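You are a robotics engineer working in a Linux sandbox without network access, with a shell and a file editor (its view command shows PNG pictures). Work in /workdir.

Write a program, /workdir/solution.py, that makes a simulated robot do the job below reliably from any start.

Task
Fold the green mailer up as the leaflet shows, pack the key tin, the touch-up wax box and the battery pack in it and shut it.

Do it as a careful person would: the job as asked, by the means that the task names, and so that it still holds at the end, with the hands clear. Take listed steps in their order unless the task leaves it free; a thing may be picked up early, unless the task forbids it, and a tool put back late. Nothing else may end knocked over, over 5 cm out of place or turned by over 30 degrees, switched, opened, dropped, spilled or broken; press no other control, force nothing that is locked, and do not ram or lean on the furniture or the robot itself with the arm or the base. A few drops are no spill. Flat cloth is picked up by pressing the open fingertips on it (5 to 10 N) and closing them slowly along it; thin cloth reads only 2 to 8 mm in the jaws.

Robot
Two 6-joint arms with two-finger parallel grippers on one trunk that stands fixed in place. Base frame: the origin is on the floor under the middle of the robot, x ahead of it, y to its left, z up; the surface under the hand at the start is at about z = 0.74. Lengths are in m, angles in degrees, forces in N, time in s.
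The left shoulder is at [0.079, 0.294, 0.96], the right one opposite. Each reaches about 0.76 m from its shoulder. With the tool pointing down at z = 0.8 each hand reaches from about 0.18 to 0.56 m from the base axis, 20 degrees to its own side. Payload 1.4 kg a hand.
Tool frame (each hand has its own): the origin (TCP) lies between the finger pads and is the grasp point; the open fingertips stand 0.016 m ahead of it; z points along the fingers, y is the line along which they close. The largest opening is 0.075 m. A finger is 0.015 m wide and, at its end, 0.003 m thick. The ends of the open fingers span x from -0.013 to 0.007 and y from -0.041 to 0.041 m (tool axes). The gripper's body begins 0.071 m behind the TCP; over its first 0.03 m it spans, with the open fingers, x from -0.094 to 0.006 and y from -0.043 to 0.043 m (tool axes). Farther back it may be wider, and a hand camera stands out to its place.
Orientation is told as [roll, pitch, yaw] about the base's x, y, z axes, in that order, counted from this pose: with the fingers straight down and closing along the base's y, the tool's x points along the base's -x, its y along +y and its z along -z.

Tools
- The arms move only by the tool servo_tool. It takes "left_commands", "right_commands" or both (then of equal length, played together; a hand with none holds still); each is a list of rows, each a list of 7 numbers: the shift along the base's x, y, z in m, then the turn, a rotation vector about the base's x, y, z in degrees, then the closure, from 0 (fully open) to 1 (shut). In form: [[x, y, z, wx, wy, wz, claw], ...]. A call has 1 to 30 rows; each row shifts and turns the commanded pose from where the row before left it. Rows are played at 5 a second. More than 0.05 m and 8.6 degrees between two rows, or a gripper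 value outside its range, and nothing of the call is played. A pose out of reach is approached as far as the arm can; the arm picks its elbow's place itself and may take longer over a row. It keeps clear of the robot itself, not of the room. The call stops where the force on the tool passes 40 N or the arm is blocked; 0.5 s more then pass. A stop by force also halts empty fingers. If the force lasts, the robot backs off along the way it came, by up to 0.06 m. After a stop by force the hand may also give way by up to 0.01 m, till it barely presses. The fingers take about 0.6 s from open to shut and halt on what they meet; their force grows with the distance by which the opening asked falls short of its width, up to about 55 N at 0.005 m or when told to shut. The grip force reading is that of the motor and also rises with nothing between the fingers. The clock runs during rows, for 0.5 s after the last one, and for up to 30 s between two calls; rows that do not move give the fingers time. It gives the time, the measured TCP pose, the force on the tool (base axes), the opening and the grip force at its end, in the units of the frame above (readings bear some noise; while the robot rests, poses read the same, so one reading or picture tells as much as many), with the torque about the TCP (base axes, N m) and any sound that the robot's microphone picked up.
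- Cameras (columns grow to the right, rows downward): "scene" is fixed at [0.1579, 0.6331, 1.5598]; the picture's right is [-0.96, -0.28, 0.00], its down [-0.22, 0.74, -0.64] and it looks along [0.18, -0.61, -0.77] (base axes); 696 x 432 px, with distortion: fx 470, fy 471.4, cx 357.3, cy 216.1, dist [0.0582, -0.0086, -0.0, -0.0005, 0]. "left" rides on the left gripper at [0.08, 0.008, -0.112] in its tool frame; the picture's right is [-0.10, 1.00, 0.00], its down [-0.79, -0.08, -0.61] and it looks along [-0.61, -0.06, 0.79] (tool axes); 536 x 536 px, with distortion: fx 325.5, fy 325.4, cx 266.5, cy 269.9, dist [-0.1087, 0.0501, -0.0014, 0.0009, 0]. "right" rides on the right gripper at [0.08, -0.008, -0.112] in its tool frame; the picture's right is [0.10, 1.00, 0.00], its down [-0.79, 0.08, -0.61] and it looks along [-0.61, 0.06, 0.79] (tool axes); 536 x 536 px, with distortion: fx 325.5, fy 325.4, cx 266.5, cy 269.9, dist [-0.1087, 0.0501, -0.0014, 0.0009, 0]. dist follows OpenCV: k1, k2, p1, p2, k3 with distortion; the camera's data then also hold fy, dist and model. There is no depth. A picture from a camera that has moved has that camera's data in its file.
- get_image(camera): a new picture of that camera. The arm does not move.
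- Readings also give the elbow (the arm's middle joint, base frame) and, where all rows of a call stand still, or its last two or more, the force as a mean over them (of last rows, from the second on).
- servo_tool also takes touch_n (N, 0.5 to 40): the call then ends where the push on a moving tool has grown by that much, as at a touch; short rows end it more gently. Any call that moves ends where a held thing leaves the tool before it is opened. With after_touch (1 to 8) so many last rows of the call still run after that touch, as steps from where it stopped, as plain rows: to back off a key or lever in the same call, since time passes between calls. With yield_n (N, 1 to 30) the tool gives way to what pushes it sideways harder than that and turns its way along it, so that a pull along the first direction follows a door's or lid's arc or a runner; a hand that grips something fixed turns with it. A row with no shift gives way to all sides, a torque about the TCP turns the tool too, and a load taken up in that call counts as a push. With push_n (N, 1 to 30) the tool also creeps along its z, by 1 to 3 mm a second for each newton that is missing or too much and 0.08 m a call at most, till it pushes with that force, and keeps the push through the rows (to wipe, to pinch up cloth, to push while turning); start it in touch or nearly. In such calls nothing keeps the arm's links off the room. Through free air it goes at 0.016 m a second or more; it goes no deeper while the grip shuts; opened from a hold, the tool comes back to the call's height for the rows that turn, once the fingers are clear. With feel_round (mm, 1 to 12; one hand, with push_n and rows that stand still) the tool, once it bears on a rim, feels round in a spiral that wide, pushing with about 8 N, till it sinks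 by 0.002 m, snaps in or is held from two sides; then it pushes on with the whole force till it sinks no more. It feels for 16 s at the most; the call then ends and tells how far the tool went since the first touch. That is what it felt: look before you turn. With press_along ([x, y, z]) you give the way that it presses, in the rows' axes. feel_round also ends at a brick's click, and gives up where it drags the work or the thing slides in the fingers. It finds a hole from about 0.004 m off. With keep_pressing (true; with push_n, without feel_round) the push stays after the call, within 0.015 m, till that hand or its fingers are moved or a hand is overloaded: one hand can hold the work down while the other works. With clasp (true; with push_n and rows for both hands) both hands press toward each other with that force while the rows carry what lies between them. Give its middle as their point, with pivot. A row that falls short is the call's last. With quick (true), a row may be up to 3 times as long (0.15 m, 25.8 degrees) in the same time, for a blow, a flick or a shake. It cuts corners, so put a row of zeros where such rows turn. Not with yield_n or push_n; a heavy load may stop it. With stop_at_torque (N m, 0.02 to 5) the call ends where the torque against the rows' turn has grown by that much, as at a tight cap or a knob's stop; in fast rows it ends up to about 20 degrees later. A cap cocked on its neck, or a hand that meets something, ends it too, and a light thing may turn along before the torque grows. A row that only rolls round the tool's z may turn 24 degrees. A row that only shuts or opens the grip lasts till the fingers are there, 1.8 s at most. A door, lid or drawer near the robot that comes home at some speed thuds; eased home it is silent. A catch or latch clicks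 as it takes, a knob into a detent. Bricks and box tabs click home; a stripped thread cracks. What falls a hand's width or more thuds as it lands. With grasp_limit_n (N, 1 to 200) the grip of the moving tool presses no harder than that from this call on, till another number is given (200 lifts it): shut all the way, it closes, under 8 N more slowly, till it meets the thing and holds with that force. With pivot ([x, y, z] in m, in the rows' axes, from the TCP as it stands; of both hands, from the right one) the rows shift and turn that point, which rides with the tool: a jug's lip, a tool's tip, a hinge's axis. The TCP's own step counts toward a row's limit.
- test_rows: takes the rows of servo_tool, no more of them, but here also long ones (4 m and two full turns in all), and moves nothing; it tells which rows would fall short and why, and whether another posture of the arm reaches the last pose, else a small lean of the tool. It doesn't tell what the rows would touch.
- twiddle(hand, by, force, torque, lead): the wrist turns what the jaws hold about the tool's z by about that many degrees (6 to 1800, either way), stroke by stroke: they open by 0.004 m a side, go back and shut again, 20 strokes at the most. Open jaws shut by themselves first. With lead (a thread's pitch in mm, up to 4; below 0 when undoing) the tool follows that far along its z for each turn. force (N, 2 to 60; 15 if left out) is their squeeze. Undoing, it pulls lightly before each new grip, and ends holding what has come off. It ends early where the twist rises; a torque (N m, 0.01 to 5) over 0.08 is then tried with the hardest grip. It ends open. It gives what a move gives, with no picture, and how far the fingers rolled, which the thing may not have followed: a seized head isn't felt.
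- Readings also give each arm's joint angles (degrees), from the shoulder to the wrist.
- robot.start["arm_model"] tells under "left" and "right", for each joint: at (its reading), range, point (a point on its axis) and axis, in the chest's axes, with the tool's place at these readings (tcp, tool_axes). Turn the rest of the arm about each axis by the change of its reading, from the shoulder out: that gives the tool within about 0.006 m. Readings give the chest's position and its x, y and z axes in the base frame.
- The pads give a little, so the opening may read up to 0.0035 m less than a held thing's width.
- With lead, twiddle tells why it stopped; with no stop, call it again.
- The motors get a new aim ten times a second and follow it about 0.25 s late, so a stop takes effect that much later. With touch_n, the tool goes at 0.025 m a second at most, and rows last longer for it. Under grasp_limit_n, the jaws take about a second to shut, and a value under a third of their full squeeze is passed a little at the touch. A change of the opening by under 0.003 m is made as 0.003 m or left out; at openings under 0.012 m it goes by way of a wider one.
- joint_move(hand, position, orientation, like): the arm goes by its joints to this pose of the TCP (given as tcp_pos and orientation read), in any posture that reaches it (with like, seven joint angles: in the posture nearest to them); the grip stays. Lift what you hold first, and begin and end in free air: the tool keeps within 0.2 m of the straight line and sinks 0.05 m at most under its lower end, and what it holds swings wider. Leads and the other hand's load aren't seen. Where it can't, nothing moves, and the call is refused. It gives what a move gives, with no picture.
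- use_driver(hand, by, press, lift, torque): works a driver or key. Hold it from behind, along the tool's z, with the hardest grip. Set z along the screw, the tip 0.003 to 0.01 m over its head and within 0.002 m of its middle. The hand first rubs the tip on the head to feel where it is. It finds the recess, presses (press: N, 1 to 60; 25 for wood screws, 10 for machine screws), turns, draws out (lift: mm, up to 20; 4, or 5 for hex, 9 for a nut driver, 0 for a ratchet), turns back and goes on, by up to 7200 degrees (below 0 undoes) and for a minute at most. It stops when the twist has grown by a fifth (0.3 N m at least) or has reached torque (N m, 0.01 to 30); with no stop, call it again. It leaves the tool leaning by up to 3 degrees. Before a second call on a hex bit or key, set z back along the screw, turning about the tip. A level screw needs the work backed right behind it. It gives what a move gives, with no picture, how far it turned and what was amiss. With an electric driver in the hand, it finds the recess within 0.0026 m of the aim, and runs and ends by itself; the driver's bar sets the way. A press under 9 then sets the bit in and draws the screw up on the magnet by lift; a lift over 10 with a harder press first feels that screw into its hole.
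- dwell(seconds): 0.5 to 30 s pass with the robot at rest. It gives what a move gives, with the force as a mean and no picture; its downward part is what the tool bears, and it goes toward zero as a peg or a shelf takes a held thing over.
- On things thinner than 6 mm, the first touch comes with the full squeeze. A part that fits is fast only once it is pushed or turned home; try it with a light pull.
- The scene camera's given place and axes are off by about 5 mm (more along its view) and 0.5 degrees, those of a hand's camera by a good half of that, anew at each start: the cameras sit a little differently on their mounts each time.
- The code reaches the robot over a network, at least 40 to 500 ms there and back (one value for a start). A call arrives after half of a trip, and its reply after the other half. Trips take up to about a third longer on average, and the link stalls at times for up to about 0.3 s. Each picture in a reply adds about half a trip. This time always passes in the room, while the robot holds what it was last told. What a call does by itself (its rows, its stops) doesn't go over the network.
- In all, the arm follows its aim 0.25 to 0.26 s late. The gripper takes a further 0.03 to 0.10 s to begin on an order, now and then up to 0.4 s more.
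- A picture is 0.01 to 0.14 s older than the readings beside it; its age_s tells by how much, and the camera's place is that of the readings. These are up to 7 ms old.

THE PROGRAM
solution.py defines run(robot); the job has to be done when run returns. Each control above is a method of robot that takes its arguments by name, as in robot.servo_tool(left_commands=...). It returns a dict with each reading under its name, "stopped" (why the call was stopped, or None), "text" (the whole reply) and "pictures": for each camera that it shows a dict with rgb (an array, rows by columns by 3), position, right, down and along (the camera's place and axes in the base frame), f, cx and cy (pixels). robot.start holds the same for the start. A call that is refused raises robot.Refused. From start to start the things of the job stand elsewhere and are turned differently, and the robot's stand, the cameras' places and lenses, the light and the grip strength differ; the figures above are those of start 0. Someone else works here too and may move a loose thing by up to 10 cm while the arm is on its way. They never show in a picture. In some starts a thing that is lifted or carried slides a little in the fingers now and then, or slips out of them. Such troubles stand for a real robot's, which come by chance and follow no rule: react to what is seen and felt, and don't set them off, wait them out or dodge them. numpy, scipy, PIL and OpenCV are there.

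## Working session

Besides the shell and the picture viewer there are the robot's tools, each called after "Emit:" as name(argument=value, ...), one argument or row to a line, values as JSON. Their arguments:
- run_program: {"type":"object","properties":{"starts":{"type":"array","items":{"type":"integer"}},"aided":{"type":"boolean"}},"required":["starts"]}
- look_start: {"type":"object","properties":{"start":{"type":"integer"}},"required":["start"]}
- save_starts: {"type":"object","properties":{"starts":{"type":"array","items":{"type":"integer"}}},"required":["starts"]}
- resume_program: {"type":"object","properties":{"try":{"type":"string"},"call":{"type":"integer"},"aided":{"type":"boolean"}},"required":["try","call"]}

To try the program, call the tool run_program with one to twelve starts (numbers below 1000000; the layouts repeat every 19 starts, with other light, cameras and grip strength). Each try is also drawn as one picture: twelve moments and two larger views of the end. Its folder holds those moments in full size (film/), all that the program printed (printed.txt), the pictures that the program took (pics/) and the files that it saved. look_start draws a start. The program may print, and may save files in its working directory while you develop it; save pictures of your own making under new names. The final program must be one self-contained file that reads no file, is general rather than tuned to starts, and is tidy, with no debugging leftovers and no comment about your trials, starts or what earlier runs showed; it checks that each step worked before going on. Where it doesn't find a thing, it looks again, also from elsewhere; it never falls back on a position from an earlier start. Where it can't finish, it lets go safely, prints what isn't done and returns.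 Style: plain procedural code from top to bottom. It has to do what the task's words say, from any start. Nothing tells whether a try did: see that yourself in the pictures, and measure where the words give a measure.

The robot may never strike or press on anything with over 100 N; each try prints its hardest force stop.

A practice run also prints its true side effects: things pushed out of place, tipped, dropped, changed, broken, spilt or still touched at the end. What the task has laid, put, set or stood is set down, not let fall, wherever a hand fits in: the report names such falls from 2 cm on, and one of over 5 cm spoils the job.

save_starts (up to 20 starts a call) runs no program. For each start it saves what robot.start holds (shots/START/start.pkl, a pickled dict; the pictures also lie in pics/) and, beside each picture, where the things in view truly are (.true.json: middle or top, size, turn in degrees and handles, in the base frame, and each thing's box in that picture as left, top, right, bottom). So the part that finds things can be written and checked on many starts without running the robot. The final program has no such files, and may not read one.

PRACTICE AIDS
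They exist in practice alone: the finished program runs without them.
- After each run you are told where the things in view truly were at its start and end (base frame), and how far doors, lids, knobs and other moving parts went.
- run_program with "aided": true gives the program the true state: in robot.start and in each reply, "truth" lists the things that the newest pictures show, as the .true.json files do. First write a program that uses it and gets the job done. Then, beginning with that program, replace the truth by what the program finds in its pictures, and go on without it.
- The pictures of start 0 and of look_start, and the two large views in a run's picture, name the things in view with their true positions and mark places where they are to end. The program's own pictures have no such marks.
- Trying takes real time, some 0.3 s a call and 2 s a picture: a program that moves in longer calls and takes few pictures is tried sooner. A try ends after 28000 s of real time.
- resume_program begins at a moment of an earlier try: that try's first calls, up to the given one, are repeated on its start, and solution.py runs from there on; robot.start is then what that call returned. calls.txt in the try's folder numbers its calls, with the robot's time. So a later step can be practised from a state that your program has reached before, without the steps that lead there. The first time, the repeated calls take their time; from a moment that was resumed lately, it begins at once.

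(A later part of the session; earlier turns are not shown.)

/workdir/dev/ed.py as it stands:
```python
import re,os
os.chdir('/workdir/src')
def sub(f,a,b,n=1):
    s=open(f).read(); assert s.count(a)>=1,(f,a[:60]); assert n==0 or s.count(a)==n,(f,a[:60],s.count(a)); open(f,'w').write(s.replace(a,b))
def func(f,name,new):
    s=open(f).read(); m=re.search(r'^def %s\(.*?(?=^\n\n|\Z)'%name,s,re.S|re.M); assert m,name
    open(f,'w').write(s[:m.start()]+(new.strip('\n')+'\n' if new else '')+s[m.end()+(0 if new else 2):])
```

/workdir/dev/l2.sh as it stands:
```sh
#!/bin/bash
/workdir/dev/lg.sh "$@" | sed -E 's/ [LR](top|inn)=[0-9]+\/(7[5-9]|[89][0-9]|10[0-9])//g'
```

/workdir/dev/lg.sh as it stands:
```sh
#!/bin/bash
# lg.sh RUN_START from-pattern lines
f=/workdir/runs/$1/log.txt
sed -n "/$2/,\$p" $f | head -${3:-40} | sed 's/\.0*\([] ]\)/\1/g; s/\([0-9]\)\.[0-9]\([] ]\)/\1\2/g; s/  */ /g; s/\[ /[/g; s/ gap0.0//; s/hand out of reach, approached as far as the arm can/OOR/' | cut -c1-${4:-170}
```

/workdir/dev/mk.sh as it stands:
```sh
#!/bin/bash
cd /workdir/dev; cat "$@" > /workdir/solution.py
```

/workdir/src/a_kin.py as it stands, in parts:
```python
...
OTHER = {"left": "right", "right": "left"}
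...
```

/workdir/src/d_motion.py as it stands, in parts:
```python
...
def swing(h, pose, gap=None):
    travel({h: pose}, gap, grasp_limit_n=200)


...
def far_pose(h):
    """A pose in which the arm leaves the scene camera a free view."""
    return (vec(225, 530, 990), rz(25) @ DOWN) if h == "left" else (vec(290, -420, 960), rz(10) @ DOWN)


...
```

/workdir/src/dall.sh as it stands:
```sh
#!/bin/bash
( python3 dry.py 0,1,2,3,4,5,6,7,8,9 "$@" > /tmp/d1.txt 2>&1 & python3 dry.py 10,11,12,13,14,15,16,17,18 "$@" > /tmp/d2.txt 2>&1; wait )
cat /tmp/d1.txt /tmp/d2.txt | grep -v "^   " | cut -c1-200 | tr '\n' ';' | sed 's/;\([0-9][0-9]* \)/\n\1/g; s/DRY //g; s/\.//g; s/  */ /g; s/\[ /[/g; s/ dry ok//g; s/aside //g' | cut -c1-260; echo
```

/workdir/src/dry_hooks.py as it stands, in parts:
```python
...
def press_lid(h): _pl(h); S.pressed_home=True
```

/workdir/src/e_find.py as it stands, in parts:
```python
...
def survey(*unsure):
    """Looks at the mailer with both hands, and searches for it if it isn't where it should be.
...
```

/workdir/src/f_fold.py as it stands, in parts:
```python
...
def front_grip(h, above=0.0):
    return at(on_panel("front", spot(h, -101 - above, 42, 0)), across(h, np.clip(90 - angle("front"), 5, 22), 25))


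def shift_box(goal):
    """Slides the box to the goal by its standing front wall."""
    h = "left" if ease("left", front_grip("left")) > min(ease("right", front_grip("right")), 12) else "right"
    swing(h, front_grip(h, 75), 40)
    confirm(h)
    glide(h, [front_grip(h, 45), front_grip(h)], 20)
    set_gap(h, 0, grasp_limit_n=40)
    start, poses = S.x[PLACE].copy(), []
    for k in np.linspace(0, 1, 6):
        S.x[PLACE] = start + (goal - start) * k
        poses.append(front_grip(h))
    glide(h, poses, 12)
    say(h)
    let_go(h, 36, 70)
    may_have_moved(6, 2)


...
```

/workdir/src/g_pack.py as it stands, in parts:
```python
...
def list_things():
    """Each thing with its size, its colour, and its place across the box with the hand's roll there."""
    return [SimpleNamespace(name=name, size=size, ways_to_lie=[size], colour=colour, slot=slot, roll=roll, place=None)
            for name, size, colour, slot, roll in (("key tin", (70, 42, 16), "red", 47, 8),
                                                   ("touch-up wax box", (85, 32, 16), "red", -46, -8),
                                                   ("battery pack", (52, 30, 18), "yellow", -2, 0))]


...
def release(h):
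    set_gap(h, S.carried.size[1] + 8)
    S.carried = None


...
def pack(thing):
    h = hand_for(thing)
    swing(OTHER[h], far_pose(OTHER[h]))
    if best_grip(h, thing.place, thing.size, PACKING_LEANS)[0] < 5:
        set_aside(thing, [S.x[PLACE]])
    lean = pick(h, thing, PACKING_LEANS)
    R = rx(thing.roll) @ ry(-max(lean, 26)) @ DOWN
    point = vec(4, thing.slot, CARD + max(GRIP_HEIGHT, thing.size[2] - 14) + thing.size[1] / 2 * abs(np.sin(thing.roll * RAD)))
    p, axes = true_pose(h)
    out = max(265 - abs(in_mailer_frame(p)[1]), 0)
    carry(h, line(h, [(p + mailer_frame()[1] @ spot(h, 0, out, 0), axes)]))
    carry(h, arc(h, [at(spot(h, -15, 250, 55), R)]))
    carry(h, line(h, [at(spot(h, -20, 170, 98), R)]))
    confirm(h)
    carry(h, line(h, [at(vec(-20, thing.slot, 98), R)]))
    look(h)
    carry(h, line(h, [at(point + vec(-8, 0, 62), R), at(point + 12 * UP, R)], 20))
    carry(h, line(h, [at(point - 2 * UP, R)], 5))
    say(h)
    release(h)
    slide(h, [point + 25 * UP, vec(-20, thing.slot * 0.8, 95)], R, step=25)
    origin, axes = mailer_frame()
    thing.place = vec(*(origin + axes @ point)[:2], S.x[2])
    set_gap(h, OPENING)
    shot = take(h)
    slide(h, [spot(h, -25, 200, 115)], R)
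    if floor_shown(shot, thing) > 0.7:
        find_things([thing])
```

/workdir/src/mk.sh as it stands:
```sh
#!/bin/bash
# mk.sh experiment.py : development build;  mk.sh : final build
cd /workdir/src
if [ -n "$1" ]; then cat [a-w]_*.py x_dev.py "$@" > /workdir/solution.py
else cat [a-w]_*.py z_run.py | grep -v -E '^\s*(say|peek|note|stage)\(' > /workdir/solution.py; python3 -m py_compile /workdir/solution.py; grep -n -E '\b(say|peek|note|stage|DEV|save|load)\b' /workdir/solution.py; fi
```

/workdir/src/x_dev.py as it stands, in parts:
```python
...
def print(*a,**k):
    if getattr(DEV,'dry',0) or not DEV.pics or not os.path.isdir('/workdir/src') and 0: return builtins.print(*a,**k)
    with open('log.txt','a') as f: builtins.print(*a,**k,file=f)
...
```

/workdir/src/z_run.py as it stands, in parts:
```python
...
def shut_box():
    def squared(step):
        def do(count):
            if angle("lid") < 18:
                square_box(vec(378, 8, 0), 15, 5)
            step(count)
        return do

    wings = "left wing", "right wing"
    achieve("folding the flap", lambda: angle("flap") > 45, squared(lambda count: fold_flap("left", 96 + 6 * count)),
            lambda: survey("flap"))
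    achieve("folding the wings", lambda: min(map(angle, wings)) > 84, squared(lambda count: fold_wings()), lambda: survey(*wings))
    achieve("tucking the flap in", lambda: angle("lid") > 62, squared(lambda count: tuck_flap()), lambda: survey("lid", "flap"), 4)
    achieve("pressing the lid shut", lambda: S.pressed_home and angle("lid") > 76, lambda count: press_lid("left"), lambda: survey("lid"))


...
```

```bash
cd /workdir; pwd; python3 - <<'E'
import glob,re
for r in sorted(glob.glob('/workdir/runs/073_*')):
    L=open(r+'/log.txt').read().splitlines(); 
    for i,l in enumerate(L):
        if l.startswith(' !!') and r[-3:]!='146' and not re.search(r"None \{'heard'",l):
            nxt=next((x for x in L[i:] if 'DONE' in x),'')
            print(r[-3:],re.sub(r'hand out of reach, approached as far as the arm can','OOR',l)[3:150],'->',nxt[8:30])
E
```

```text
/workdir
116  541.5 stopped in row 2 (right hand): the force on the tool passed its limit  {} -> locking the right side
118  97.2 None {'right OOR': 'row 6 (row 6: joint 4 at its end (1 is at the shoulder); short by 0.009 m and 0.0 degrees)'} -> making room for the bl
118  121.1 None {'right OOR': 'row 7 (row 7: joint 4 at its end (1 is at the shoulder); short by 0.019 m and 0.0 degrees)'} -> making room for the bl
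118  321.4 None {'the left forearm leant on something, up to 4 N': ''} -> raising the back wall 
118  335.1 None {'the left forearm leant on something, up to 4 N': ''} -> raising the back wall 
118  337.9 None {'the left forearm leant on something, up to 4 N': ''} -> raising the back wall 
118  653.8 stopped in row 3 (left hand): the force on the tool passed its limit a {} -> locking the left side 
118  656.6 stopped in row 10 (left hand): the force on the tool passed its limit  {'heard': 'click, click'} -> locking the left side 
121  267.6 stopped in row 30 (right hand): the force on the tool passed its limit {} -> raising the back wall 
121  478.4 stopped in row 3 (right hand): the force on the tool passed its limit  {'heard': 'click, click'} -> locking the right side
121  864.0 stopped in row 11 (left hand): the force on the tool passed its limit  {} -> pressing the lid shut 
124  66.1 stopped in row 5 (left hand): the held thing left the tool; the comman {} -> making room for the bl
124  471.2 stopped in row 2 (right hand): the force on the tool passed its limit  {} -> locking the right side
132  250.6 stopped in row 30 (right hand): the force on the tool passed its limit {} -> raising the back wall 
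133  295.2 None {'the left forearm leant on something, up to 5 N': ''} -> raising the back wall 
133  300.4 None {'the left forearm leant on something, up to 5 N': ''} -> raising the back wall 
133  812.4 None {'left OOR': 'row 5 (row 5: the arm would meet the other arm; short by 0.007 m and 0.0 degrees)'} -> squaring the box up t 
133  814.3 None {'left OOR': 'row 4 (row 4: the arm would meet the other arm; short by 0.017 m and 0.0 degrees)'} -> squaring the box up t 
136  525.8 stopped in row 3 (left hand): the force on the tool passed its limit a {} -> locking the left side 
136  528.9 stopped in row 12 (left hand): the force on the tool passed its limit  {} -> locking the left side 
136  536.0 stopped in row 14 (left hand): the force on the tool passed its limit  {} -> locking the left side 
136  545.2 stopped in row 2 (left hand): the force on the tool passed its limit a {} -> locking the left side 
142  201.0 stopped in row 30 (right hand): the force on the tool passed its limit {} -> raising the back wall 
142  234.7 None {'left OOR': "row 5 (row 5: the arm would meet the robot's body; short by 0.006 m and 0.0 degrees)"} -> raising the front wall
```

```bash
cd /workdir; dev/l2.sh 073_start136 "DONE locking the right" 70 150 | grep -v "^ TRUE $"; dev/l2.sh 073_start121 "DONE tucking" 30 150 | grep -v "^ TRUE $"
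```

```text
== DONE locking the right side t 453 call 295
== DONE squaring the box up t 453 call 295
 #49 r t457 161/203 d[0 0 -1] box[394 12 1] T[393 25 3]
 r t460 aim[-34 -67 -18] at[-8 -43 1] F[-2 -3 24]
 #50 l t463 129/180 d[-1 -3 1] box[395 14 1] T[393 25 3] Ltop=4/0
 l t469 aim[-50 54 28] at[-39 58 29] F[7 1 1]
 TRUE back=88 front=86 Lbe=74 Lfe=166 y=25
 TRUE Lfe=87
 #51 l t474 52/100 d[-1 1 0] box[395 13 0] T[393 25 3]
 l t481 aim[50 51 42] at[45 53 39] F[-3 2 2]
 TRUE front=88 Lbe=160
 TRUE Lbe=83
 #52 lrlr t491 591/742 d[2 0 0] box[396 13 1] T[393 25 3] Lfe=87 Lbe=83
== DONE squaring the box up t 490 call 319
 #53 r t496 60/76 d[1 2 0] box[394 11 2] T[393 25 3]
 #54 l t503 77/106 d[1 -2 1] box[393 12 2] T[391 24 4]
 l t511 aim[24 77 54] at[25 74 57] F[-2 3 3] gap50.2
 TRUE Lbe=90 Lfe=90 Linn=95 Lout=90 Ltop=13
 l t515 aim[24 93 28] at[27 89 31] F[-6 2 8] gap22.0
 TRUE Linn=135 Ltop=23
 pinch l t517 aim[24 93 28] at[27 94 30] F[-1 -1 1] gap8.3
 TRUE Linn=124 Ltop=55 y=23
 l t522 aim[-39 95 66 ] at[-28 91 78] F[-12 2 25] gap8.5
 TRUE Linn=121 Ltop=59 x=402 y=20 yaw=1
 l t524 aim[-51 104 55] at[-30 93 72] F[-10 3 28] gap8.5
 !! 525 stopped in row 3 (left hand): the force on the tool passed its limit a {}
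 !! 528 stopped in row 12 (left hand): the force on the tool passed its limit {}
 pinch l t530 aim[52 87 30] at[52 87 30] F[-4 1 8] gap8.5
 TRUE x=410 y=18
 !! 536 stopped in row 14 (left hand): the force on the tool passed its limit {}
 pinch l t540 aim[-1 114 -15] at[42 93 14] F[-0 3 26] gap8.6
 TRUE Linn=119 Ltop=61 y=20
 l t544 aim[-68 115 43] at[-29 93 63 ] F[2 -1 34] gap9.4
 TRUE Linn=105 Ltop=75
 !! 545 stopped in row 2 (left hand): the force on the tool passed its limit a {}
 pinch l t550 aim[-1 114 -15] at[41 93 12 ] F[5 -1 24] gap8.8
 !! 551 None {'heard': 'click, click'}
 #55 lrlr t559 437/537 d[-18 -3 0] box[412 15 2] T[409 28 4] Lout=89 Rfe=85/90
== DONE locking the left side t 559 call 371
 key [547 250 53] 1 0.60 [537 262 -125]
 l t573 aim[143 230 6] at[142 229 9] F[-5 1 3] gap41.4
 key [507 259 0] 1 0.63 [499 273 1]
 key [529 258 0] 0.99 0.60 [499 273 1]
 key [529 258 -1] 0.99 0.60 [499 273 1]
 key [507 260 -1] 0.99 0.78 [499 273 1]
 key [507 260 -1] 0.99 0.75 [499 273 1]
 l t592 aim[104 241 6] at[102 242 8] F[3 0 0] gap41.2
 #56 l t597 42/48 d[0 -1 0] box[412 15 2] T[409 28 4]
 #57 l t599 109/147 d[0 0 -2] box[412 15 2] T[409 28 4]
 l t602 aim[4 47 10] at[2 47 14] F[-2 1 4] gap41.2
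 key [441 61 3] 0.79 0.65 [412 75 4]
== DONE packing the key tin t 608 call 404
 tou [501 -245 11] 0.60 0.67 [505 -234 1]
 r t617 aim[79 -263 6] at[81 -265 6 ] F[-1 -1 3] gap31.3
 #58 r t622 50/74 d[1 0 -1] box[412 15 2] T[409 28 4] Rfe=84/90
 #59 r t624 131/167 d[0 1 0] box[412 15 2] T[409 28 4] Rfe=84/90
 r t627 aim[4 -46 9] at[5 -48 11] F[-5 -4 7] gap31.3
 tou [453 -29 3] 0.47 0.52 [415 -20 5]
== DONE packing the touch-up wax box t 633 call 423
 bat [555 -171 24] 1 [559 -153 -157]
 r t644 aim[136 -190 6] at[137 -193 6] F[-1 -0 1]
packing the battery pack: the battery pack is not held
 bat [359 19 -69] 0.31 0.41 0.48 [530 -87 -154]
 bat [525 -104 26] 0.99 0.85 0.93 [530 -87 -154]
 bat [528 -103 25] 1 0.69 0.82 [530 -87 -154]
 r t664 aim[104 -197 8] at[109 -183 17] F[3 5 8]
 bat [529 -164 22] 1 0.73 0.82 [532 -146 -154]
 bat [527 -161 25] 1 0.79 0.84 [532 -146 -154]
== DONE tucking the flap in t 846 call 516
 #74 l t858 62/95 d[0 -1 -3] box[382 -8 4] T[379 -8 4] lid=91/82 flap=86/96 Lfe=83/90 Rfe=84/90
 !! 864 stopped in row 11 (left hand): the force on the tool passed its limit {}
 l t864 aim[-33 3 75] at[-33 3 75] F[-4 4 14]
 TRUE Lwin=106 lid=84 flap=95
 #75 lrlr t872 512/800 d[-3 2 2] box[385 -11 4] T[380 -9 4] lid=83 flap=89/95 Lfe=82/90 Lbe=84/90 Lwin=101/106 Rfe=84/90 Rtop=96
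 #76 l t883 77/100 d[0 0 -1] box[386 -11 4] T[380 -9 4] flap=89/95 Lfe=82/90 Lwin=101/106
 l t888 aim[-50 21 47] at[-38 9 67] F[-4 5 37]
 TRUE Lwin=109
 #77 lrlr t895 450/756 d[0 -2 0] box[387 -9 4] T[380 -9 4] lid=85 flap=88/94 Lfe=83/90 Lbe=84/90 Lwin=102/110 Rfe=84/90 Rtop=97/
 #78 l t908 72/100 d[1 0 -2] box[387 -9 4] T[380 -9 4] flap=88/94 Lfe=83/90 Lwin=102/110
 l t914 aim[-50 21 48] at[-39 9 61] F[-3 4 20]
 TRUE Lwin=103 lid=92 flap=88
 #79 lrlr t920 475/708 d[1 -2 1] box[386 -7 4] T[379 -8 4] lid=85/92 Lfe=83/90 Lbe=85/90 Rfe=84/90
== DONE pressing the lid shut t 920 call 556
The mailer is folded, packed and shut.
```

```bash
cd /workdir; grep -h -B1 "DONE folding the wings" runs/07*/log.txt runs/068*/log.txt | grep -o -E "[LR]win=[0-9/]+" | tr '\n' ' '; python3 - <<'E'
import sys; sys.path.insert(0,'/workdir/dev')
from ed import *
sub('g_pack.py','"red", 47, 8)','"red", 45, 8)')
sub('g_pack.py','"red", -46, -8)','"red", -44, -8)')
sub('g_pack.py','"yellow", -2, 0)','"yellow", -1, 0)')
sub('g_pack.py','S.carried.size[1] + 8)','S.carried.size[1] + 6)')
sub('f_fold.py','''    swing(h, front_grip(h, 75), 40)''','''    swing(OTHER[h], far_pose(OTHER[h]))
    swing(h, front_grip(h, 75), 40)''')
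sub('z_run.py','''lambda count: press_lid("left"), lambda: survey("lid"))''','''lambda count: press_lid("left"),
            lambda: survey("lid"), 5)''')
E
cd src; ./mk.sh z_run.py; ./dall.sh | cut -c1-60
```

```text
Lwin=102 Rwin=101 Lwin=103 Rwin=99 Lwin=102 Rwin=102 Lwin=103 Rwin=102 Lwin=103 Rwin=102 Lwin=102/103 Rwin=103 Lwin=102 Rwin=99 Lwin=102 Rwin=102 Lwin=102 Rwin=99 Lwin=103 Rwin=99 Lwin=103 Rwin=99 Lwin=102 Rwin=100 Lwin=103 Rwin=99 Lwin=103 Rwin=102 Lwin=102 Rwin=98 Lwin=102 Rwin=99 Lwin=103 Rwin=101 Lwin=103 Rwin=100 0 626 304;tou [475 -162 -1] [516 -162 0];bat [265 -217 80] [
1 645 310;bat [559 -300 115] [556 -328 0];pull tou [633 -272
2 602 296;key [283 321 159] [356 358 0];bat [311 -276 158] [
3 627 303;tou [478 -200 99] [516 -224 0];key [537 262 -125] 
4 628 304;key [389 256 -6] [492 296 0];bat [558 -108 126] [5
5 636 305;key [561 175 -81] [548 216 0];tou [254 -253 150] [
6 595 287;key [649 240 -57] [548 238 0]
7 624 304;key [444 263 -27] [492 296 0];bat [281 -386 176] [
8 623 302;key [437 300 98] [492 326 0];tou [473 -161 15] [52
9 608 288
10 630 305;key [493 276 50] [508 280 0];tou [393 -243 -107] 
11 627 304;tou [592 -139 19] [548 -216 0];bat [508 -135 75] 
12 625 303;key [425 297 59] [428 352 0];bat [340 -290 -138] 
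13 647 307;pull key [701 202 -72] [666 241 -72];pull key [66
14 626 302;bat [332 -146 -42] [516 -202 0];tou [583 -169 126
15 577 277
16 645 308;key [462 174 67] [508 216 0];pull tou [586 -296 8
17 618 296;bat [334 -269 -168] [484 -228 0]
18 622 303;tou [470 -107 175] [516 -138 0];bat [427 -229 -11
```

Emit:
run_program(
  starts=[153,156,158,159,160,161,163,164,165,167,168,169],
  aided=true,
)

```text
start 153: the program ran to its end; ended at 1135 s after 712 calls; force stops 5, the hardest at 42 N; side effects: none; picture: runs/074_start153/film.png
truly, at the start (base frame, m): green mailer middle [0.419, -0.079, 0.741], turned -77.0 degrees; key tin middle [0.563, 0.252, 0.748], turned -163.0 degrees; green mailer inside top [0.423, -0.078, 0.743], turned -77.0 degrees; touch-up wax box middle [0.633, -0.272, 0.748], turned -86.0 degrees; battery pack middle [0.559, -0.3, 0.749], turned 115.0 degrees; green mailer right front ear middle [0.36, -0.217, 0.741], turned to -0.0 degrees (shut 90.0, open 0.0); green mailer left front ear middle [0.305, 0.019, 0.741], turned to -0.0 degrees (shut 90.0, open 0.0); green mailer right outer wall middle [0.449, -0.205, 0.741], turned to -0.0 degrees (shut 90.0, open 0.0); green mailer front wall middle [0.331, -0.099, 0.741], turned to 0.0 degrees (shut 90.0, open 0.0); green mailer right wall top middle [0.457, -0.239, 0.741], turned to 0.0 degrees (shut 90.0, open 0.0); green mailer right inner wall middle [0.464, -0.273, 0.741], turned to 0.0 degrees (shut 90.0, open 0.0); green mailer left wall top middle [0.382, 0.082, 0.741], turned to 0.0 degrees (shut 90.0, open 0.0); green mailer left outer wall middle [0.39, 0.048, 0.741], turned to -0.0 degrees (shut 90.0, open 0.0); green mailer left inner wall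 middle [0.374, 0.115, 0.741], turned to 0.0 degrees (shut 90.0, open 0.0); green mailer right back ear middle [0.534, -0.176, 0.741], turned to 0.0 degrees (shut 90.0, open 0.0); green mailer left back ear middle [0.479, 0.06, 0.741], turned to 0.0 degrees (shut 90.0, open 0.0)
truly, at the end (base frame, m): green mailer middle [0.393, -0.007, 0.741], turned -88.0 degrees; green mailer right wall top middle [0.395, -0.102, 0.805], turned to 82.1 degrees (shut 90.0, open 0.0); green mailer left wall top middle [0.39, 0.088, 0.805], turned to 80.5 degrees (shut 90.0, open 0.0); green mailer right front ear middle [0.362, -0.103, 0.772], turned to 89.5 degrees (shut 90.0, open 0.0); green mailer right lid wing middle [0.396, -0.09, 0.779], turned to 100.0 degrees (shut 90.0, open 0.0); green mailer left lid wing middle [0.392, 0.075, 0.779], turned to 103.2 degrees (shut 90.0, open 0.0); green mailer right inner wall middle [0.395, -0.098, 0.774], turned to 97.1 degrees (shut 90.0, open 0.0); green mailer right outer wall middle [0.396, -0.105, 0.773], turned to 89.6 degrees (shut 90.0, open 0.0); green mailer left inner wall middle [0.391, 0.084, 0.775], turned to 98.8 degrees (shut 90.0, open 0.0); green mailer left outer wall middle [0.39, 0.091, 0.773], turned to 89.6 degrees (shut 90.0, open 0.0); green mailer lid middle [0.394, -0.007, 0.802], turned to 91.5 degrees (shut 90.0, open 0.0); green mailer front wall middle [0.334, -0.009, 0.773], turned to 89.3 degrees (shut 90.0, open 0.0); green mailer tuck flap middle [0.337, -0.009, 0.772], turned to 88.1 degrees (shut 90.0, open 0.0); green mailer back wall middle [0.451, -0.005, 0.773], turned to 90.8 degrees (shut 90.0, open 0.0); pressure gauge middle [0.353, 0.445, 0.762], turned -90.0 degrees; hammer arrester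 middle [0.42, 0.464, 0.779], turned -90.0 degrees
truly, parts that move: green mailer right front ear turns from 90 (shut) to 0 (open) degrees: -0 at the start, -64 to 150.9 on the way, 89.5 at the end; green mailer left front ear turns from 90 (shut) to 0 (open) degrees: -0 at the start, -66.6 to 166.1 on the way, 89.5 at the end; green mailer right outer wall turns from 90 (shut) to 0 (open) degrees: -0 at the start, -0.1 to 90.5 on the way, 89.6 at the end; green mailer front wall turns from 90 (shut) to 0 (open) degrees: 0 at the start, 0 to 157.7 on the way, 89.3 at the end; green mailer right wall top turns from 90 (shut) to 0 (open) degrees: 0 at the start, 0 to 84.4 on the way, 82.1 at the end; green mailer right inner wall turns from 90 (shut) to 0 (open) degrees: 0 at the start, 0 to 133.8 on the way, 97.1 at the end; green mailer left wall top turns from 90 (shut) to 0 (open) degrees: 0 at the start, -0.5 to 82 on the way, 80.5 at the end; green mailer left outer wall turns from 90 (shut) to 0 (open) degrees: -0 at the start, -0.1 to 90.5 on the way, 89.6 at the end

start 156: the program ran to its end; ended at 1030 s after 663 calls; force stops 6, the hardest at 43 N; side effects: none; picture: runs/074_start156/film.png
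truly, at the start (base frame, m): green mailer middle [0.251, -0.054, 0.741], turned -76.0 degrees; key tin middle [0.389, 0.256, 0.748], turned -6.0 degrees; green mailer inside top [0.255, -0.053, 0.743], turned -76.0 degrees; touch-up wax box middle [0.561, -0.239, 0.748], turned -22.0 degrees; battery pack middle [0.558, -0.108, 0.749], turned 126.0 degrees; green mailer left back ear middle [0.308, 0.085, 0.741], turned to 0.0 degrees (shut 90.0, open 0.0); green mailer left lid wing middle [0.399, 0.097, 0.741], turned to 0.0 degrees (shut 90.0, open 0.0); green mailer right inner wall middle [0.3, -0.247, 0.741], turned to 0.0 degrees (shut 90.0, open 0.0); green mailer right wall top middle [0.291, -0.214, 0.741], turned to 0.0 degrees (shut 90.0, open 0.0); green mailer right back ear middle [0.367, -0.15, 0.741], turned to 0.0 degrees (shut 90.0, open 0.0); green mailer left outer wall middle [0.219, 0.072, 0.741], turned to -0.0 degrees (shut 90.0, open 0.0); green mailer left wall top middle [0.211, 0.106, 0.741], turned to 0.0 degrees (shut 90.0, open 0.0); green mailer right outer wall middle [0.283, -0.18, 0.741], turned to -0.0 degrees (shut 90.0, open 0.0); green mailer left inner wall middle [0.202, 0.139, 0.741], turned to 0.0 degrees (shut 90.0, open 0.0); green mailer back wall middle [0.339, -0.032, 0.741], turned to -0.0 degrees (shut 90.0, open 0.0); green mailer right lid wing middle [0.453, -0.117, 0.741], turned to 0.0 degrees (shut 90.0, open 0.0)
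truly, at the end (base frame, m): green mailer middle [0.389, -0.011, 0.741], turned -89.0 degrees; green mailer left wall top middle [0.388, 0.085, 0.804], turned to 92.6 degrees (shut 90.0, open 0.0); green mailer right wall top middle [0.391, -0.106, 0.805], turned to 75.2 degrees (shut 90.0, open 0.0); green mailer left lid wing middle [0.389, 0.071, 0.779], turned to 103.0 degrees (shut 90.0, open 0.0); green mailer left outer wall middle [0.387, 0.088, 0.773], turned to 89.6 degrees (shut 90.0, open 0.0); green mailer left inner wall middle [0.388, 0.081, 0.773], turned to 86.7 degrees (shut 90.0, open 0.0); green mailer right lid wing middle [0.392, -0.093, 0.779], turned to 102.3 degrees (shut 90.0, open 0.0); green mailer right inner wall middle [0.391, -0.102, 0.775], turned to 103.9 degrees (shut 90.0, open 0.0); green mailer right outer wall middle [0.391, -0.109, 0.773], turned to 89.7 degrees (shut 90.0, open 0.0); green mailer lid middle [0.39, -0.011, 0.802], turned to 91.5 degrees (shut 90.0, open 0.0); green mailer front wall middle [0.33, -0.012, 0.773], turned to 89.3 degrees (shut 90.0, open 0.0); green mailer tuck flap middle [0.333, -0.012, 0.772], turned to 88.1 degrees (shut 90.0, open 0.0); green mailer back wall middle [0.448, -0.009, 0.773], turned to 90.8 degrees (shut 90.0, open 0.0); leaflet middle [0.724, 0.01, 0.873], turned -90.0 degrees
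truly, parts that move: green mailer left back ear turns from 90 (shut) to 0 (open) degrees: 0 at the start, -25.9 to 163 on the way, 89.5 at the end; green mailer left lid wing turns from 90 (shut) to 0 (open) degrees: 0 at the start, 0 to 172 on the way, 103 at the end; green mailer right inner wall turns from 90 (shut) to 0 (open) degrees: 0 at the start, 0 to 133 on the way, 103.9 at the end; green mailer right wall top turns from 90 (shut) to 0 (open) degrees: 0 at the start, 0 to 79.4 on the way, 75.2 at the end; green mailer right back ear turns from 90 (shut) to 0 (open) degrees: 0 at the start, -25.9 to 136.4 on the way, 89.6 at the end; green mailer left outer wall turns from 90 (shut) to 0 (open) degrees: -0 at the start, -0.2 to 90.5 on the way, 89.6 at the end; green mailer left wall top turns from 90 (shut) to 0 (open) degrees: 0 at the start, -0.7 to 94.9 on the way, 92.6 at the end; green mailer right outer wall turns from 90 (shut) to 0 (open) degrees: -0 at the start, -0.1 to 90.5 on the way, 89.7 at the end

start 158: the program ran to its end; ended at 945 s after 517 calls; force stops 1, the hardest at 48 N; side effects: none; picture: runs/074_start158/film.png
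truly, at the start (base frame, m): green mailer middle [0.41, 0.034, 0.741], turned -88.0 degrees; key tin middle [0.649, 0.24, 0.748], turned -57.0 degrees; green mailer inside top [0.414, 0.034, 0.743], turned -88.0 degrees; touch-up wax box middle [0.601, -0.185, 0.748], turned -5.0 degrees; battery pack middle [0.487, -0.248, 0.749], turned 87.0 degrees; green mailer right inner wall middle [0.417, -0.165, 0.741], turned to 0.0 degrees (shut 90.0, open 0.0); green mailer right wall top middle [0.415, -0.131, 0.741], turned to 0.0 degrees (shut 90.0, open 0.0); green mailer right front ear middle [0.325, -0.09, 0.741], turned to -0.0 degrees (shut 90.0, open 0.0); green mailer right outer wall middle [0.414, -0.096, 0.741], turned to -0.0 degrees (shut 90.0, open 0.0); green mailer left front ear middle [0.317, 0.152, 0.741], turned to -0.0 degrees (shut 90.0, open 0.0); green mailer front wall middle [0.32, 0.031, 0.741], turned to 0.0 degrees (shut 90.0, open 0.0); green mailer left outer wall middle [0.406, 0.164, 0.741], turned to -0.0 degrees (shut 90.0, open 0.0); green mailer left wall top middle [0.405, 0.199, 0.741], turned to 0.0 degrees (shut 90.0, open 0.0); green mailer right back ear middle [0.503, -0.084, 0.741], turned to 0.0 degrees (shut 90.0, open 0.0); green mailer left inner wall middle [0.404, 0.233, 0.741], turned to 0.0 degrees (shut 90.0, open 0.0); green mailer left back ear middle [0.495, 0.158, 0.741], turned to 0.0 degrees (shut 90.0, open 0.0)
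truly, at the end (base frame, m): green mailer left wall top middle [0.362, 0.116, 0.805], turned to 88.5 degrees (shut 90.0, open 0.0); green mailer right wall top middle [0.355, -0.074, 0.805], turned to 79.9 degrees (shut 90.0, open 0.0); green mailer left front ear middle [0.329, 0.117, 0.772], turned to 89.5 degrees (shut 90.0, open 0.0); green mailer left lid wing middle [0.363, 0.102, 0.779], turned to 103.1 degrees (shut 90.0, open 0.0); green mailer right lid wing middle [0.356, -0.062, 0.779], turned to 100.9 degrees (shut 90.0, open 0.0); green mailer left outer wall middle [0.362, 0.119, 0.773], turned to 89.6 degrees (shut 90.0, open 0.0); green mailer right front ear middle [0.322, -0.073, 0.772], turned to 89.5 degrees (shut 90.0, open 0.0); green mailer left inner wall middle [0.362, 0.112, 0.774], turned to 90.8 degrees (shut 90.0, open 0.0); green mailer right inner wall middle [0.355, -0.071, 0.775], turned to 99.3 degrees (shut 90.0, open 0.0); green mailer right outer wall middle [0.355, -0.078, 0.773], turned to 89.6 degrees (shut 90.0, open 0.0); green mailer lid middle [0.359, 0.021, 0.802], turned to 91.5 degrees (shut 90.0, open 0.0); green mailer front wall middle [0.299, 0.023, 0.773], turned to 89.2 degrees (shut 90.0, open 0.0); green mailer tuck flap middle [0.302, 0.023, 0.772], turned to 88.1 degrees (shut 90.0, open 0.0); green mailer back wall middle [0.417, 0.018, 0.773], turned to 90.8 degrees (shut 90.0, open 0.0)
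truly, parts that move: green mailer right inner wall turns from 90 (shut) to 0 (open) degrees: 0 at the start, 0 to 135.5 on the way, 99.3 at the end; green mailer right wall top turns from 90 (shut) to 0 (open) degrees: 0 at the start, 0 to 83.5 on the way, 79.9 at the end; green mailer right front ear turns from 90 (shut) to 0 (open) degrees: -0 at the start, -70.6 to 150.8 on the way, 89.5 at the end; green mailer right outer wall turns from 90 (shut) to 0 (open) degrees: -0 at the start, -0.1 to 90.5 on the way, 89.6 at the end; green mailer left front ear turns from 90 (shut) to 0 (open) degrees: -0 at the start, -70.6 to 154.6 on the way, 89.5 at the end; green mailer front wall turns from 90 (shut) to 0 (open) degrees: 0 at the start, 0 to 159 on the way, 89.2 at the end; green mailer left outer wall turns from 90 (shut) to 0 (open) degrees: -0 at the start, -0.2 to 90.6 on the way, 89.6 at the end; green mailer left wall top turns from 90 (shut) to 0 (open) degrees: 0 at the start, -0.9 to 90.7 on the way, 88.5 at the end

start 159: the program ran to its end; ended at 838 s after 553 calls; force stops 1, the hardest at 42 N; side effects: none; picture: runs/074_start159/film.png
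truly, at the start (base frame, m): green mailer middle [0.284, -0.075, 0.741], turned -84.0 degrees; key tin middle [0.444, 0.263, 0.748], turned -27.0 degrees; green mailer inside top [0.288, -0.075, 0.743], turned -84.0 degrees; touch-up wax box middle [0.458, -0.329, 0.748], turned -148.0 degrees; battery pack middle [0.281, -0.386, 0.749], turned 176.0 degrees; green mailer left outer wall middle [0.27, 0.054, 0.741], turned to -0.0 degrees (shut 90.0, open 0.0); green mailer left wall top middle [0.267, 0.089, 0.741], turned to 0.0 degrees (shut 90.0, open 0.0); green mailer left front ear middle [0.183, 0.036, 0.741], turned to -0.0 degrees (shut 90.0, open 0.0); green mailer left back ear middle [0.36, 0.055, 0.741], turned to 0.0 degrees (shut 90.0, open 0.0); green mailer right inner wall middle [0.305, -0.273, 0.741], turned to 0.0 degrees (shut 90.0, open 0.0); green mailer right wall top middle [0.301, -0.239, 0.741], turned to 0.0 degrees (shut 90.0, open 0.0); green mailer left inner wall middle [0.263, 0.123, 0.741], turned to 0.0 degrees (shut 90.0, open 0.0); green mailer front wall middle [0.194, -0.085, 0.741], turned to 0.0 degrees (shut 90.0, open 0.0); green mailer back wall middle [0.374, -0.066, 0.741], turned to -0.0 degrees (shut 90.0, open 0.0); green mailer right outer wall middle [0.297, -0.205, 0.741], turned to -0.0 degrees (shut 90.0, open 0.0); green mailer right front ear middle [0.208, -0.205, 0.741], turned to -0.0 degrees (shut 90.0, open 0.0)
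truly, at the end (base frame, m): green mailer right wall top middle [0.388, -0.102, 0.805], turned to 78.1 degrees (shut 90.0, open 0.0); green mailer left wall top middle [0.387, 0.089, 0.805], turned to 82.2 degrees (shut 90.0, open 0.0); green mailer right front ear middle [0.355, -0.102, 0.772], turned to 89.5 degrees (shut 90.0, open 0.0); green mailer right lid wing middle [0.389, -0.09, 0.779], turned to 99.1 degrees (shut 90.0, open 0.0); green mailer right inner wall middle [0.388, -0.098, 0.775], turned to 101.1 degrees (shut 90.0, open 0.0); green mailer right outer wall middle [0.388, -0.105, 0.773], turned to 89.7 degrees (shut 90.0, open 0.0); green mailer left front ear middle [0.354, 0.088, 0.772], turned to 89.5 degrees (shut 90.0, open 0.0); green mailer left lid wing middle [0.388, 0.075, 0.779], turned to 103.0 degrees (shut 90.0, open 0.0); green mailer left inner wall middle [0.387, 0.085, 0.774], turned to 97.0 degrees (shut 90.0, open 0.0); green mailer left outer wall middle [0.387, 0.092, 0.773], turned to 89.6 degrees (shut 90.0, open 0.0); green mailer lid middle [0.388, -0.007, 0.802], turned to 91.5 degrees (shut 90.0, open 0.0); green mailer front wall middle [0.328, -0.007, 0.773], turned to 89.3 degrees (shut 90.0, open 0.0); green mailer tuck flap middle [0.331, -0.007, 0.772], turned to 88.1 degrees (shut 90.0, open 0.0); green mailer back wall middle [0.446, -0.006, 0.773], turned to 90.8 degrees (shut 90.0, open 0.0); leaflet middle [0.71, -0.03, 0.873], turned -89.0 degrees
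truly, parts that move: green mailer left outer wall turns from 90 (shut) to 0 (open) degrees: -0 at the start, -0.1 to 90.6 on the way, 89.6 at the end; green mailer left wall top turns from 90 (shut) to 0 (open) degrees: 0 at the start, -1.1 to 83.2 on the way, 82.2 at the end; green mailer left front ear turns from 90 (shut) to 0 (open) degrees: -0 at the start, -69 to 165.7 on the way, 89.5 at the end; green mailer left back ear turns from 90 (shut) to 0 (open) degrees: 0 at the start, -14.1 to 164.8 on the way, 89.5 at the end; green mailer right inner wall turns from 90 (shut) to 0 (open) degrees: 0 at the start, 0 to 133.9 on the way, 101.1 at the end; green mailer right wall top turns from 90 (shut) to 0 (open) degrees: 0 at the start, 0 to 81.4 on the way, 78.1 at the end; green mailer left inner wall turns from 90 (shut) to 0 (open) degrees: 0 at the start, 0 to 136.1 on the way, 97 at the end; green mailer front wall turns from 90 (shut) to 0 (open) degrees: 0 at the start, 0 to 158.5 on the way, 89.3 at the end

start 160: the program ran to its end; ended at 937 s after 564 calls; force stops 4, the hardest at 44 N; side effects: none; picture: runs/074_start160/film.png
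truly, at the start (base frame, m): green mailer middle [0.35, 0.072, 0.741], turned -79.0 degrees; key tin middle [0.437, 0.3, 0.748], turned 98.0 degrees; green mailer inside top [0.354, 0.073, 0.743], turned -79.0 degrees; touch-up wax box middle [0.473, -0.161, 0.748], turned 15.0 degrees; battery pack middle [0.489, -0.242, 0.749], turned 154.0 degrees; green mailer left outer wall middle [0.325, 0.199, 0.741], turned to -0.0 degrees (shut 90.0, open 0.0); green mailer front wall middle [0.262, 0.054, 0.741], turned to 0.0 degrees (shut 90.0, open 0.0); green mailer left front ear middle [0.239, 0.173, 0.741], turned to -0.0 degrees (shut 90.0, open 0.0); green mailer left wall top middle [0.318, 0.233, 0.741], turned to 0.0 degrees (shut 90.0, open 0.0); green mailer back wall middle [0.439, 0.09, 0.741], turned to -0.0 degrees (shut 90.0, open 0.0); green mailer left back ear middle [0.414, 0.208, 0.741], turned to 0.0 degrees (shut 90.0, open 0.0); green mailer left inner wall middle [0.311, 0.267, 0.741], turned to 0.0 degrees (shut 90.0, open 0.0); green mailer right outer wall middle [0.376, -0.056, 0.741], turned to -0.0 degrees (shut 90.0, open 0.0); green mailer right front ear middle [0.286, -0.065, 0.741], turned to -0.0 degrees (shut 90.0, open 0.0); green mailer left lid wing middle [0.505, 0.215, 0.741], turned to 0.0 degrees (shut 90.0, open 0.0); green mailer right back ear middle [0.461, -0.03, 0.741], turned to 0.0 degrees (shut 90.0, open 0.0)
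truly, at the end (base frame, m): green mailer middle [0.402, 0.03, 0.741], turned -94.0 degrees; green mailer left wall top middle [0.408, 0.125, 0.805], turned to 78.6 degrees (shut 90.0, open 0.0); green mailer right wall top middle [0.395, -0.065, 0.804], turned to 91.4 degrees (shut 90.0, open 0.0); green mailer left front ear middle [0.375, 0.127, 0.772], turned to 89.5 degrees (shut 90.0, open 0.0); green mailer left lid wing middle [0.408, 0.112, 0.779], turned to 103.0 degrees (shut 90.0, open 0.0); green mailer right lid wing middle [0.397, -0.053, 0.779], turned to 99.4 degrees (shut 90.0, open 0.0); green mailer right front ear middle [0.362, -0.063, 0.772], turned to 89.5 degrees (shut 90.0, open 0.0); green mailer left inner wall middle [0.408, 0.121, 0.775], turned to 100.6 degrees (shut 90.0, open 0.0); green mailer left outer wall middle [0.408, 0.128, 0.773], turned to 89.7 degrees (shut 90.0, open 0.0); green mailer right outer wall middle [0.395, -0.068, 0.773], turned to 89.6 degrees (shut 90.0, open 0.0); green mailer right inner wall middle [0.396, -0.061, 0.773], turned to 88.0 degrees (shut 90.0, open 0.0); green mailer lid middle [0.402, 0.03, 0.802], turned to 91.5 degrees (shut 90.0, open 0.0); green mailer front wall middle [0.343, 0.034, 0.773], turned to 89.3 degrees (shut 90.0, open 0.0); green mailer tuck flap middle [0.346, 0.034, 0.772], turned to 88.1 degrees (shut 90.0, open 0.0); green mailer back wall middle [0.46, 0.026, 0.773], turned to 90.8 degrees (shut 90.0, open 0.0); leaflet middle [0.767, 0.063, 0.873], turned -90.0 degrees
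truly, parts that move: green mailer left outer wall turns from 90 (shut) to 0 (open) degrees: -0 at the start, -0.1 to 90.5 on the way, 89.7 at the end; green mailer front wall turns from 90 (shut) to 0 (open) degrees: 0 at the start, 0 to 159.6 on the way, 89.3 at the end; green mailer left front ear turns from 90 (shut) to 0 (open) degrees: -0 at the start, -72.4 to 167.3 on the way, 89.5 at the end; green mailer left wall top turns from 90 (shut) to 0 (open) degrees: 0 at the start, -0.8 to 80.7 on the way, 78.6 at the end; green mailer back wall turns from 90 (shut) to 0 (open) degrees: -0 at the start, -0.7 to 144.6 on the way, 90.8 at the end; green mailer left back ear turns from 90 (shut) to 0 (open) degrees: 0 at the start, -18.8 to 168 on the way, 89.5 at the end; green mailer left inner wall turns from 90 (shut) to 0 (open) degrees: 0 at the start, 0 to 137.1 on the way, 100.6 at the end; green mailer right outer wall turns from 90 (shut) to 0 (open) degrees: -0 at the start, -0.1 to 90.5 on the way, 89.6 at the end

start 161: the program ran to its end; ended at 907 s after 611 calls; force stops 2, the hardest at 42 N; side effects: none; picture: runs/074_start161/film.png
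truly, at the start (base frame, m): green mailer middle [0.359, -0.065, 0.741], turned -111.0 degrees; key tin middle [0.607, 0.198, 0.748], turned -10.0 degrees; green mailer inside top [0.362, -0.066, 0.743], turned -111.0 degrees; touch-up wax box middle [0.598, -0.312, 0.748], turned -135.0 degrees; battery pack middle [0.377, -0.333, 0.749], turned -64.0 degrees; green mailer left front ear middle [0.319, 0.08, 0.741], turned to -0.0 degrees (shut 90.0, open 0.0); green mailer left outer wall middle [0.406, 0.056, 0.741], turned to -0.0 degrees (shut 90.0, open 0.0); green mailer left wall top middle [0.418, 0.089, 0.741], turned to 0.0 degrees (shut 90.0, open 0.0); green mailer front wall middle [0.275, -0.032, 0.741], turned to 0.0 degrees (shut 90.0, open 0.0); green mailer left inner wall middle [0.431, 0.121, 0.741], turned to 0.0 degrees (shut 90.0, open 0.0); green mailer left back ear middle [0.486, 0.016, 0.741], turned to 0.0 degrees (shut 90.0, open 0.0); green mailer right outer wall middle [0.312, -0.186, 0.741], turned to -0.0 degrees (shut 90.0, open 0.0); green mailer right wall top middle [0.299, -0.219, 0.741], turned to 0.0 degrees (shut 90.0, open 0.0); green mailer right front ear middle [0.232, -0.146, 0.741], turned to -0.0 degrees (shut 90.0, open 0.0); green mailer right inner wall middle [0.287, -0.251, 0.741], turned to 0.0 degrees (shut 90.0, open 0.0); green mailer back wall middle [0.443, -0.098, 0.741], turned to -0.0 degrees (shut 90.0, open 0.0)
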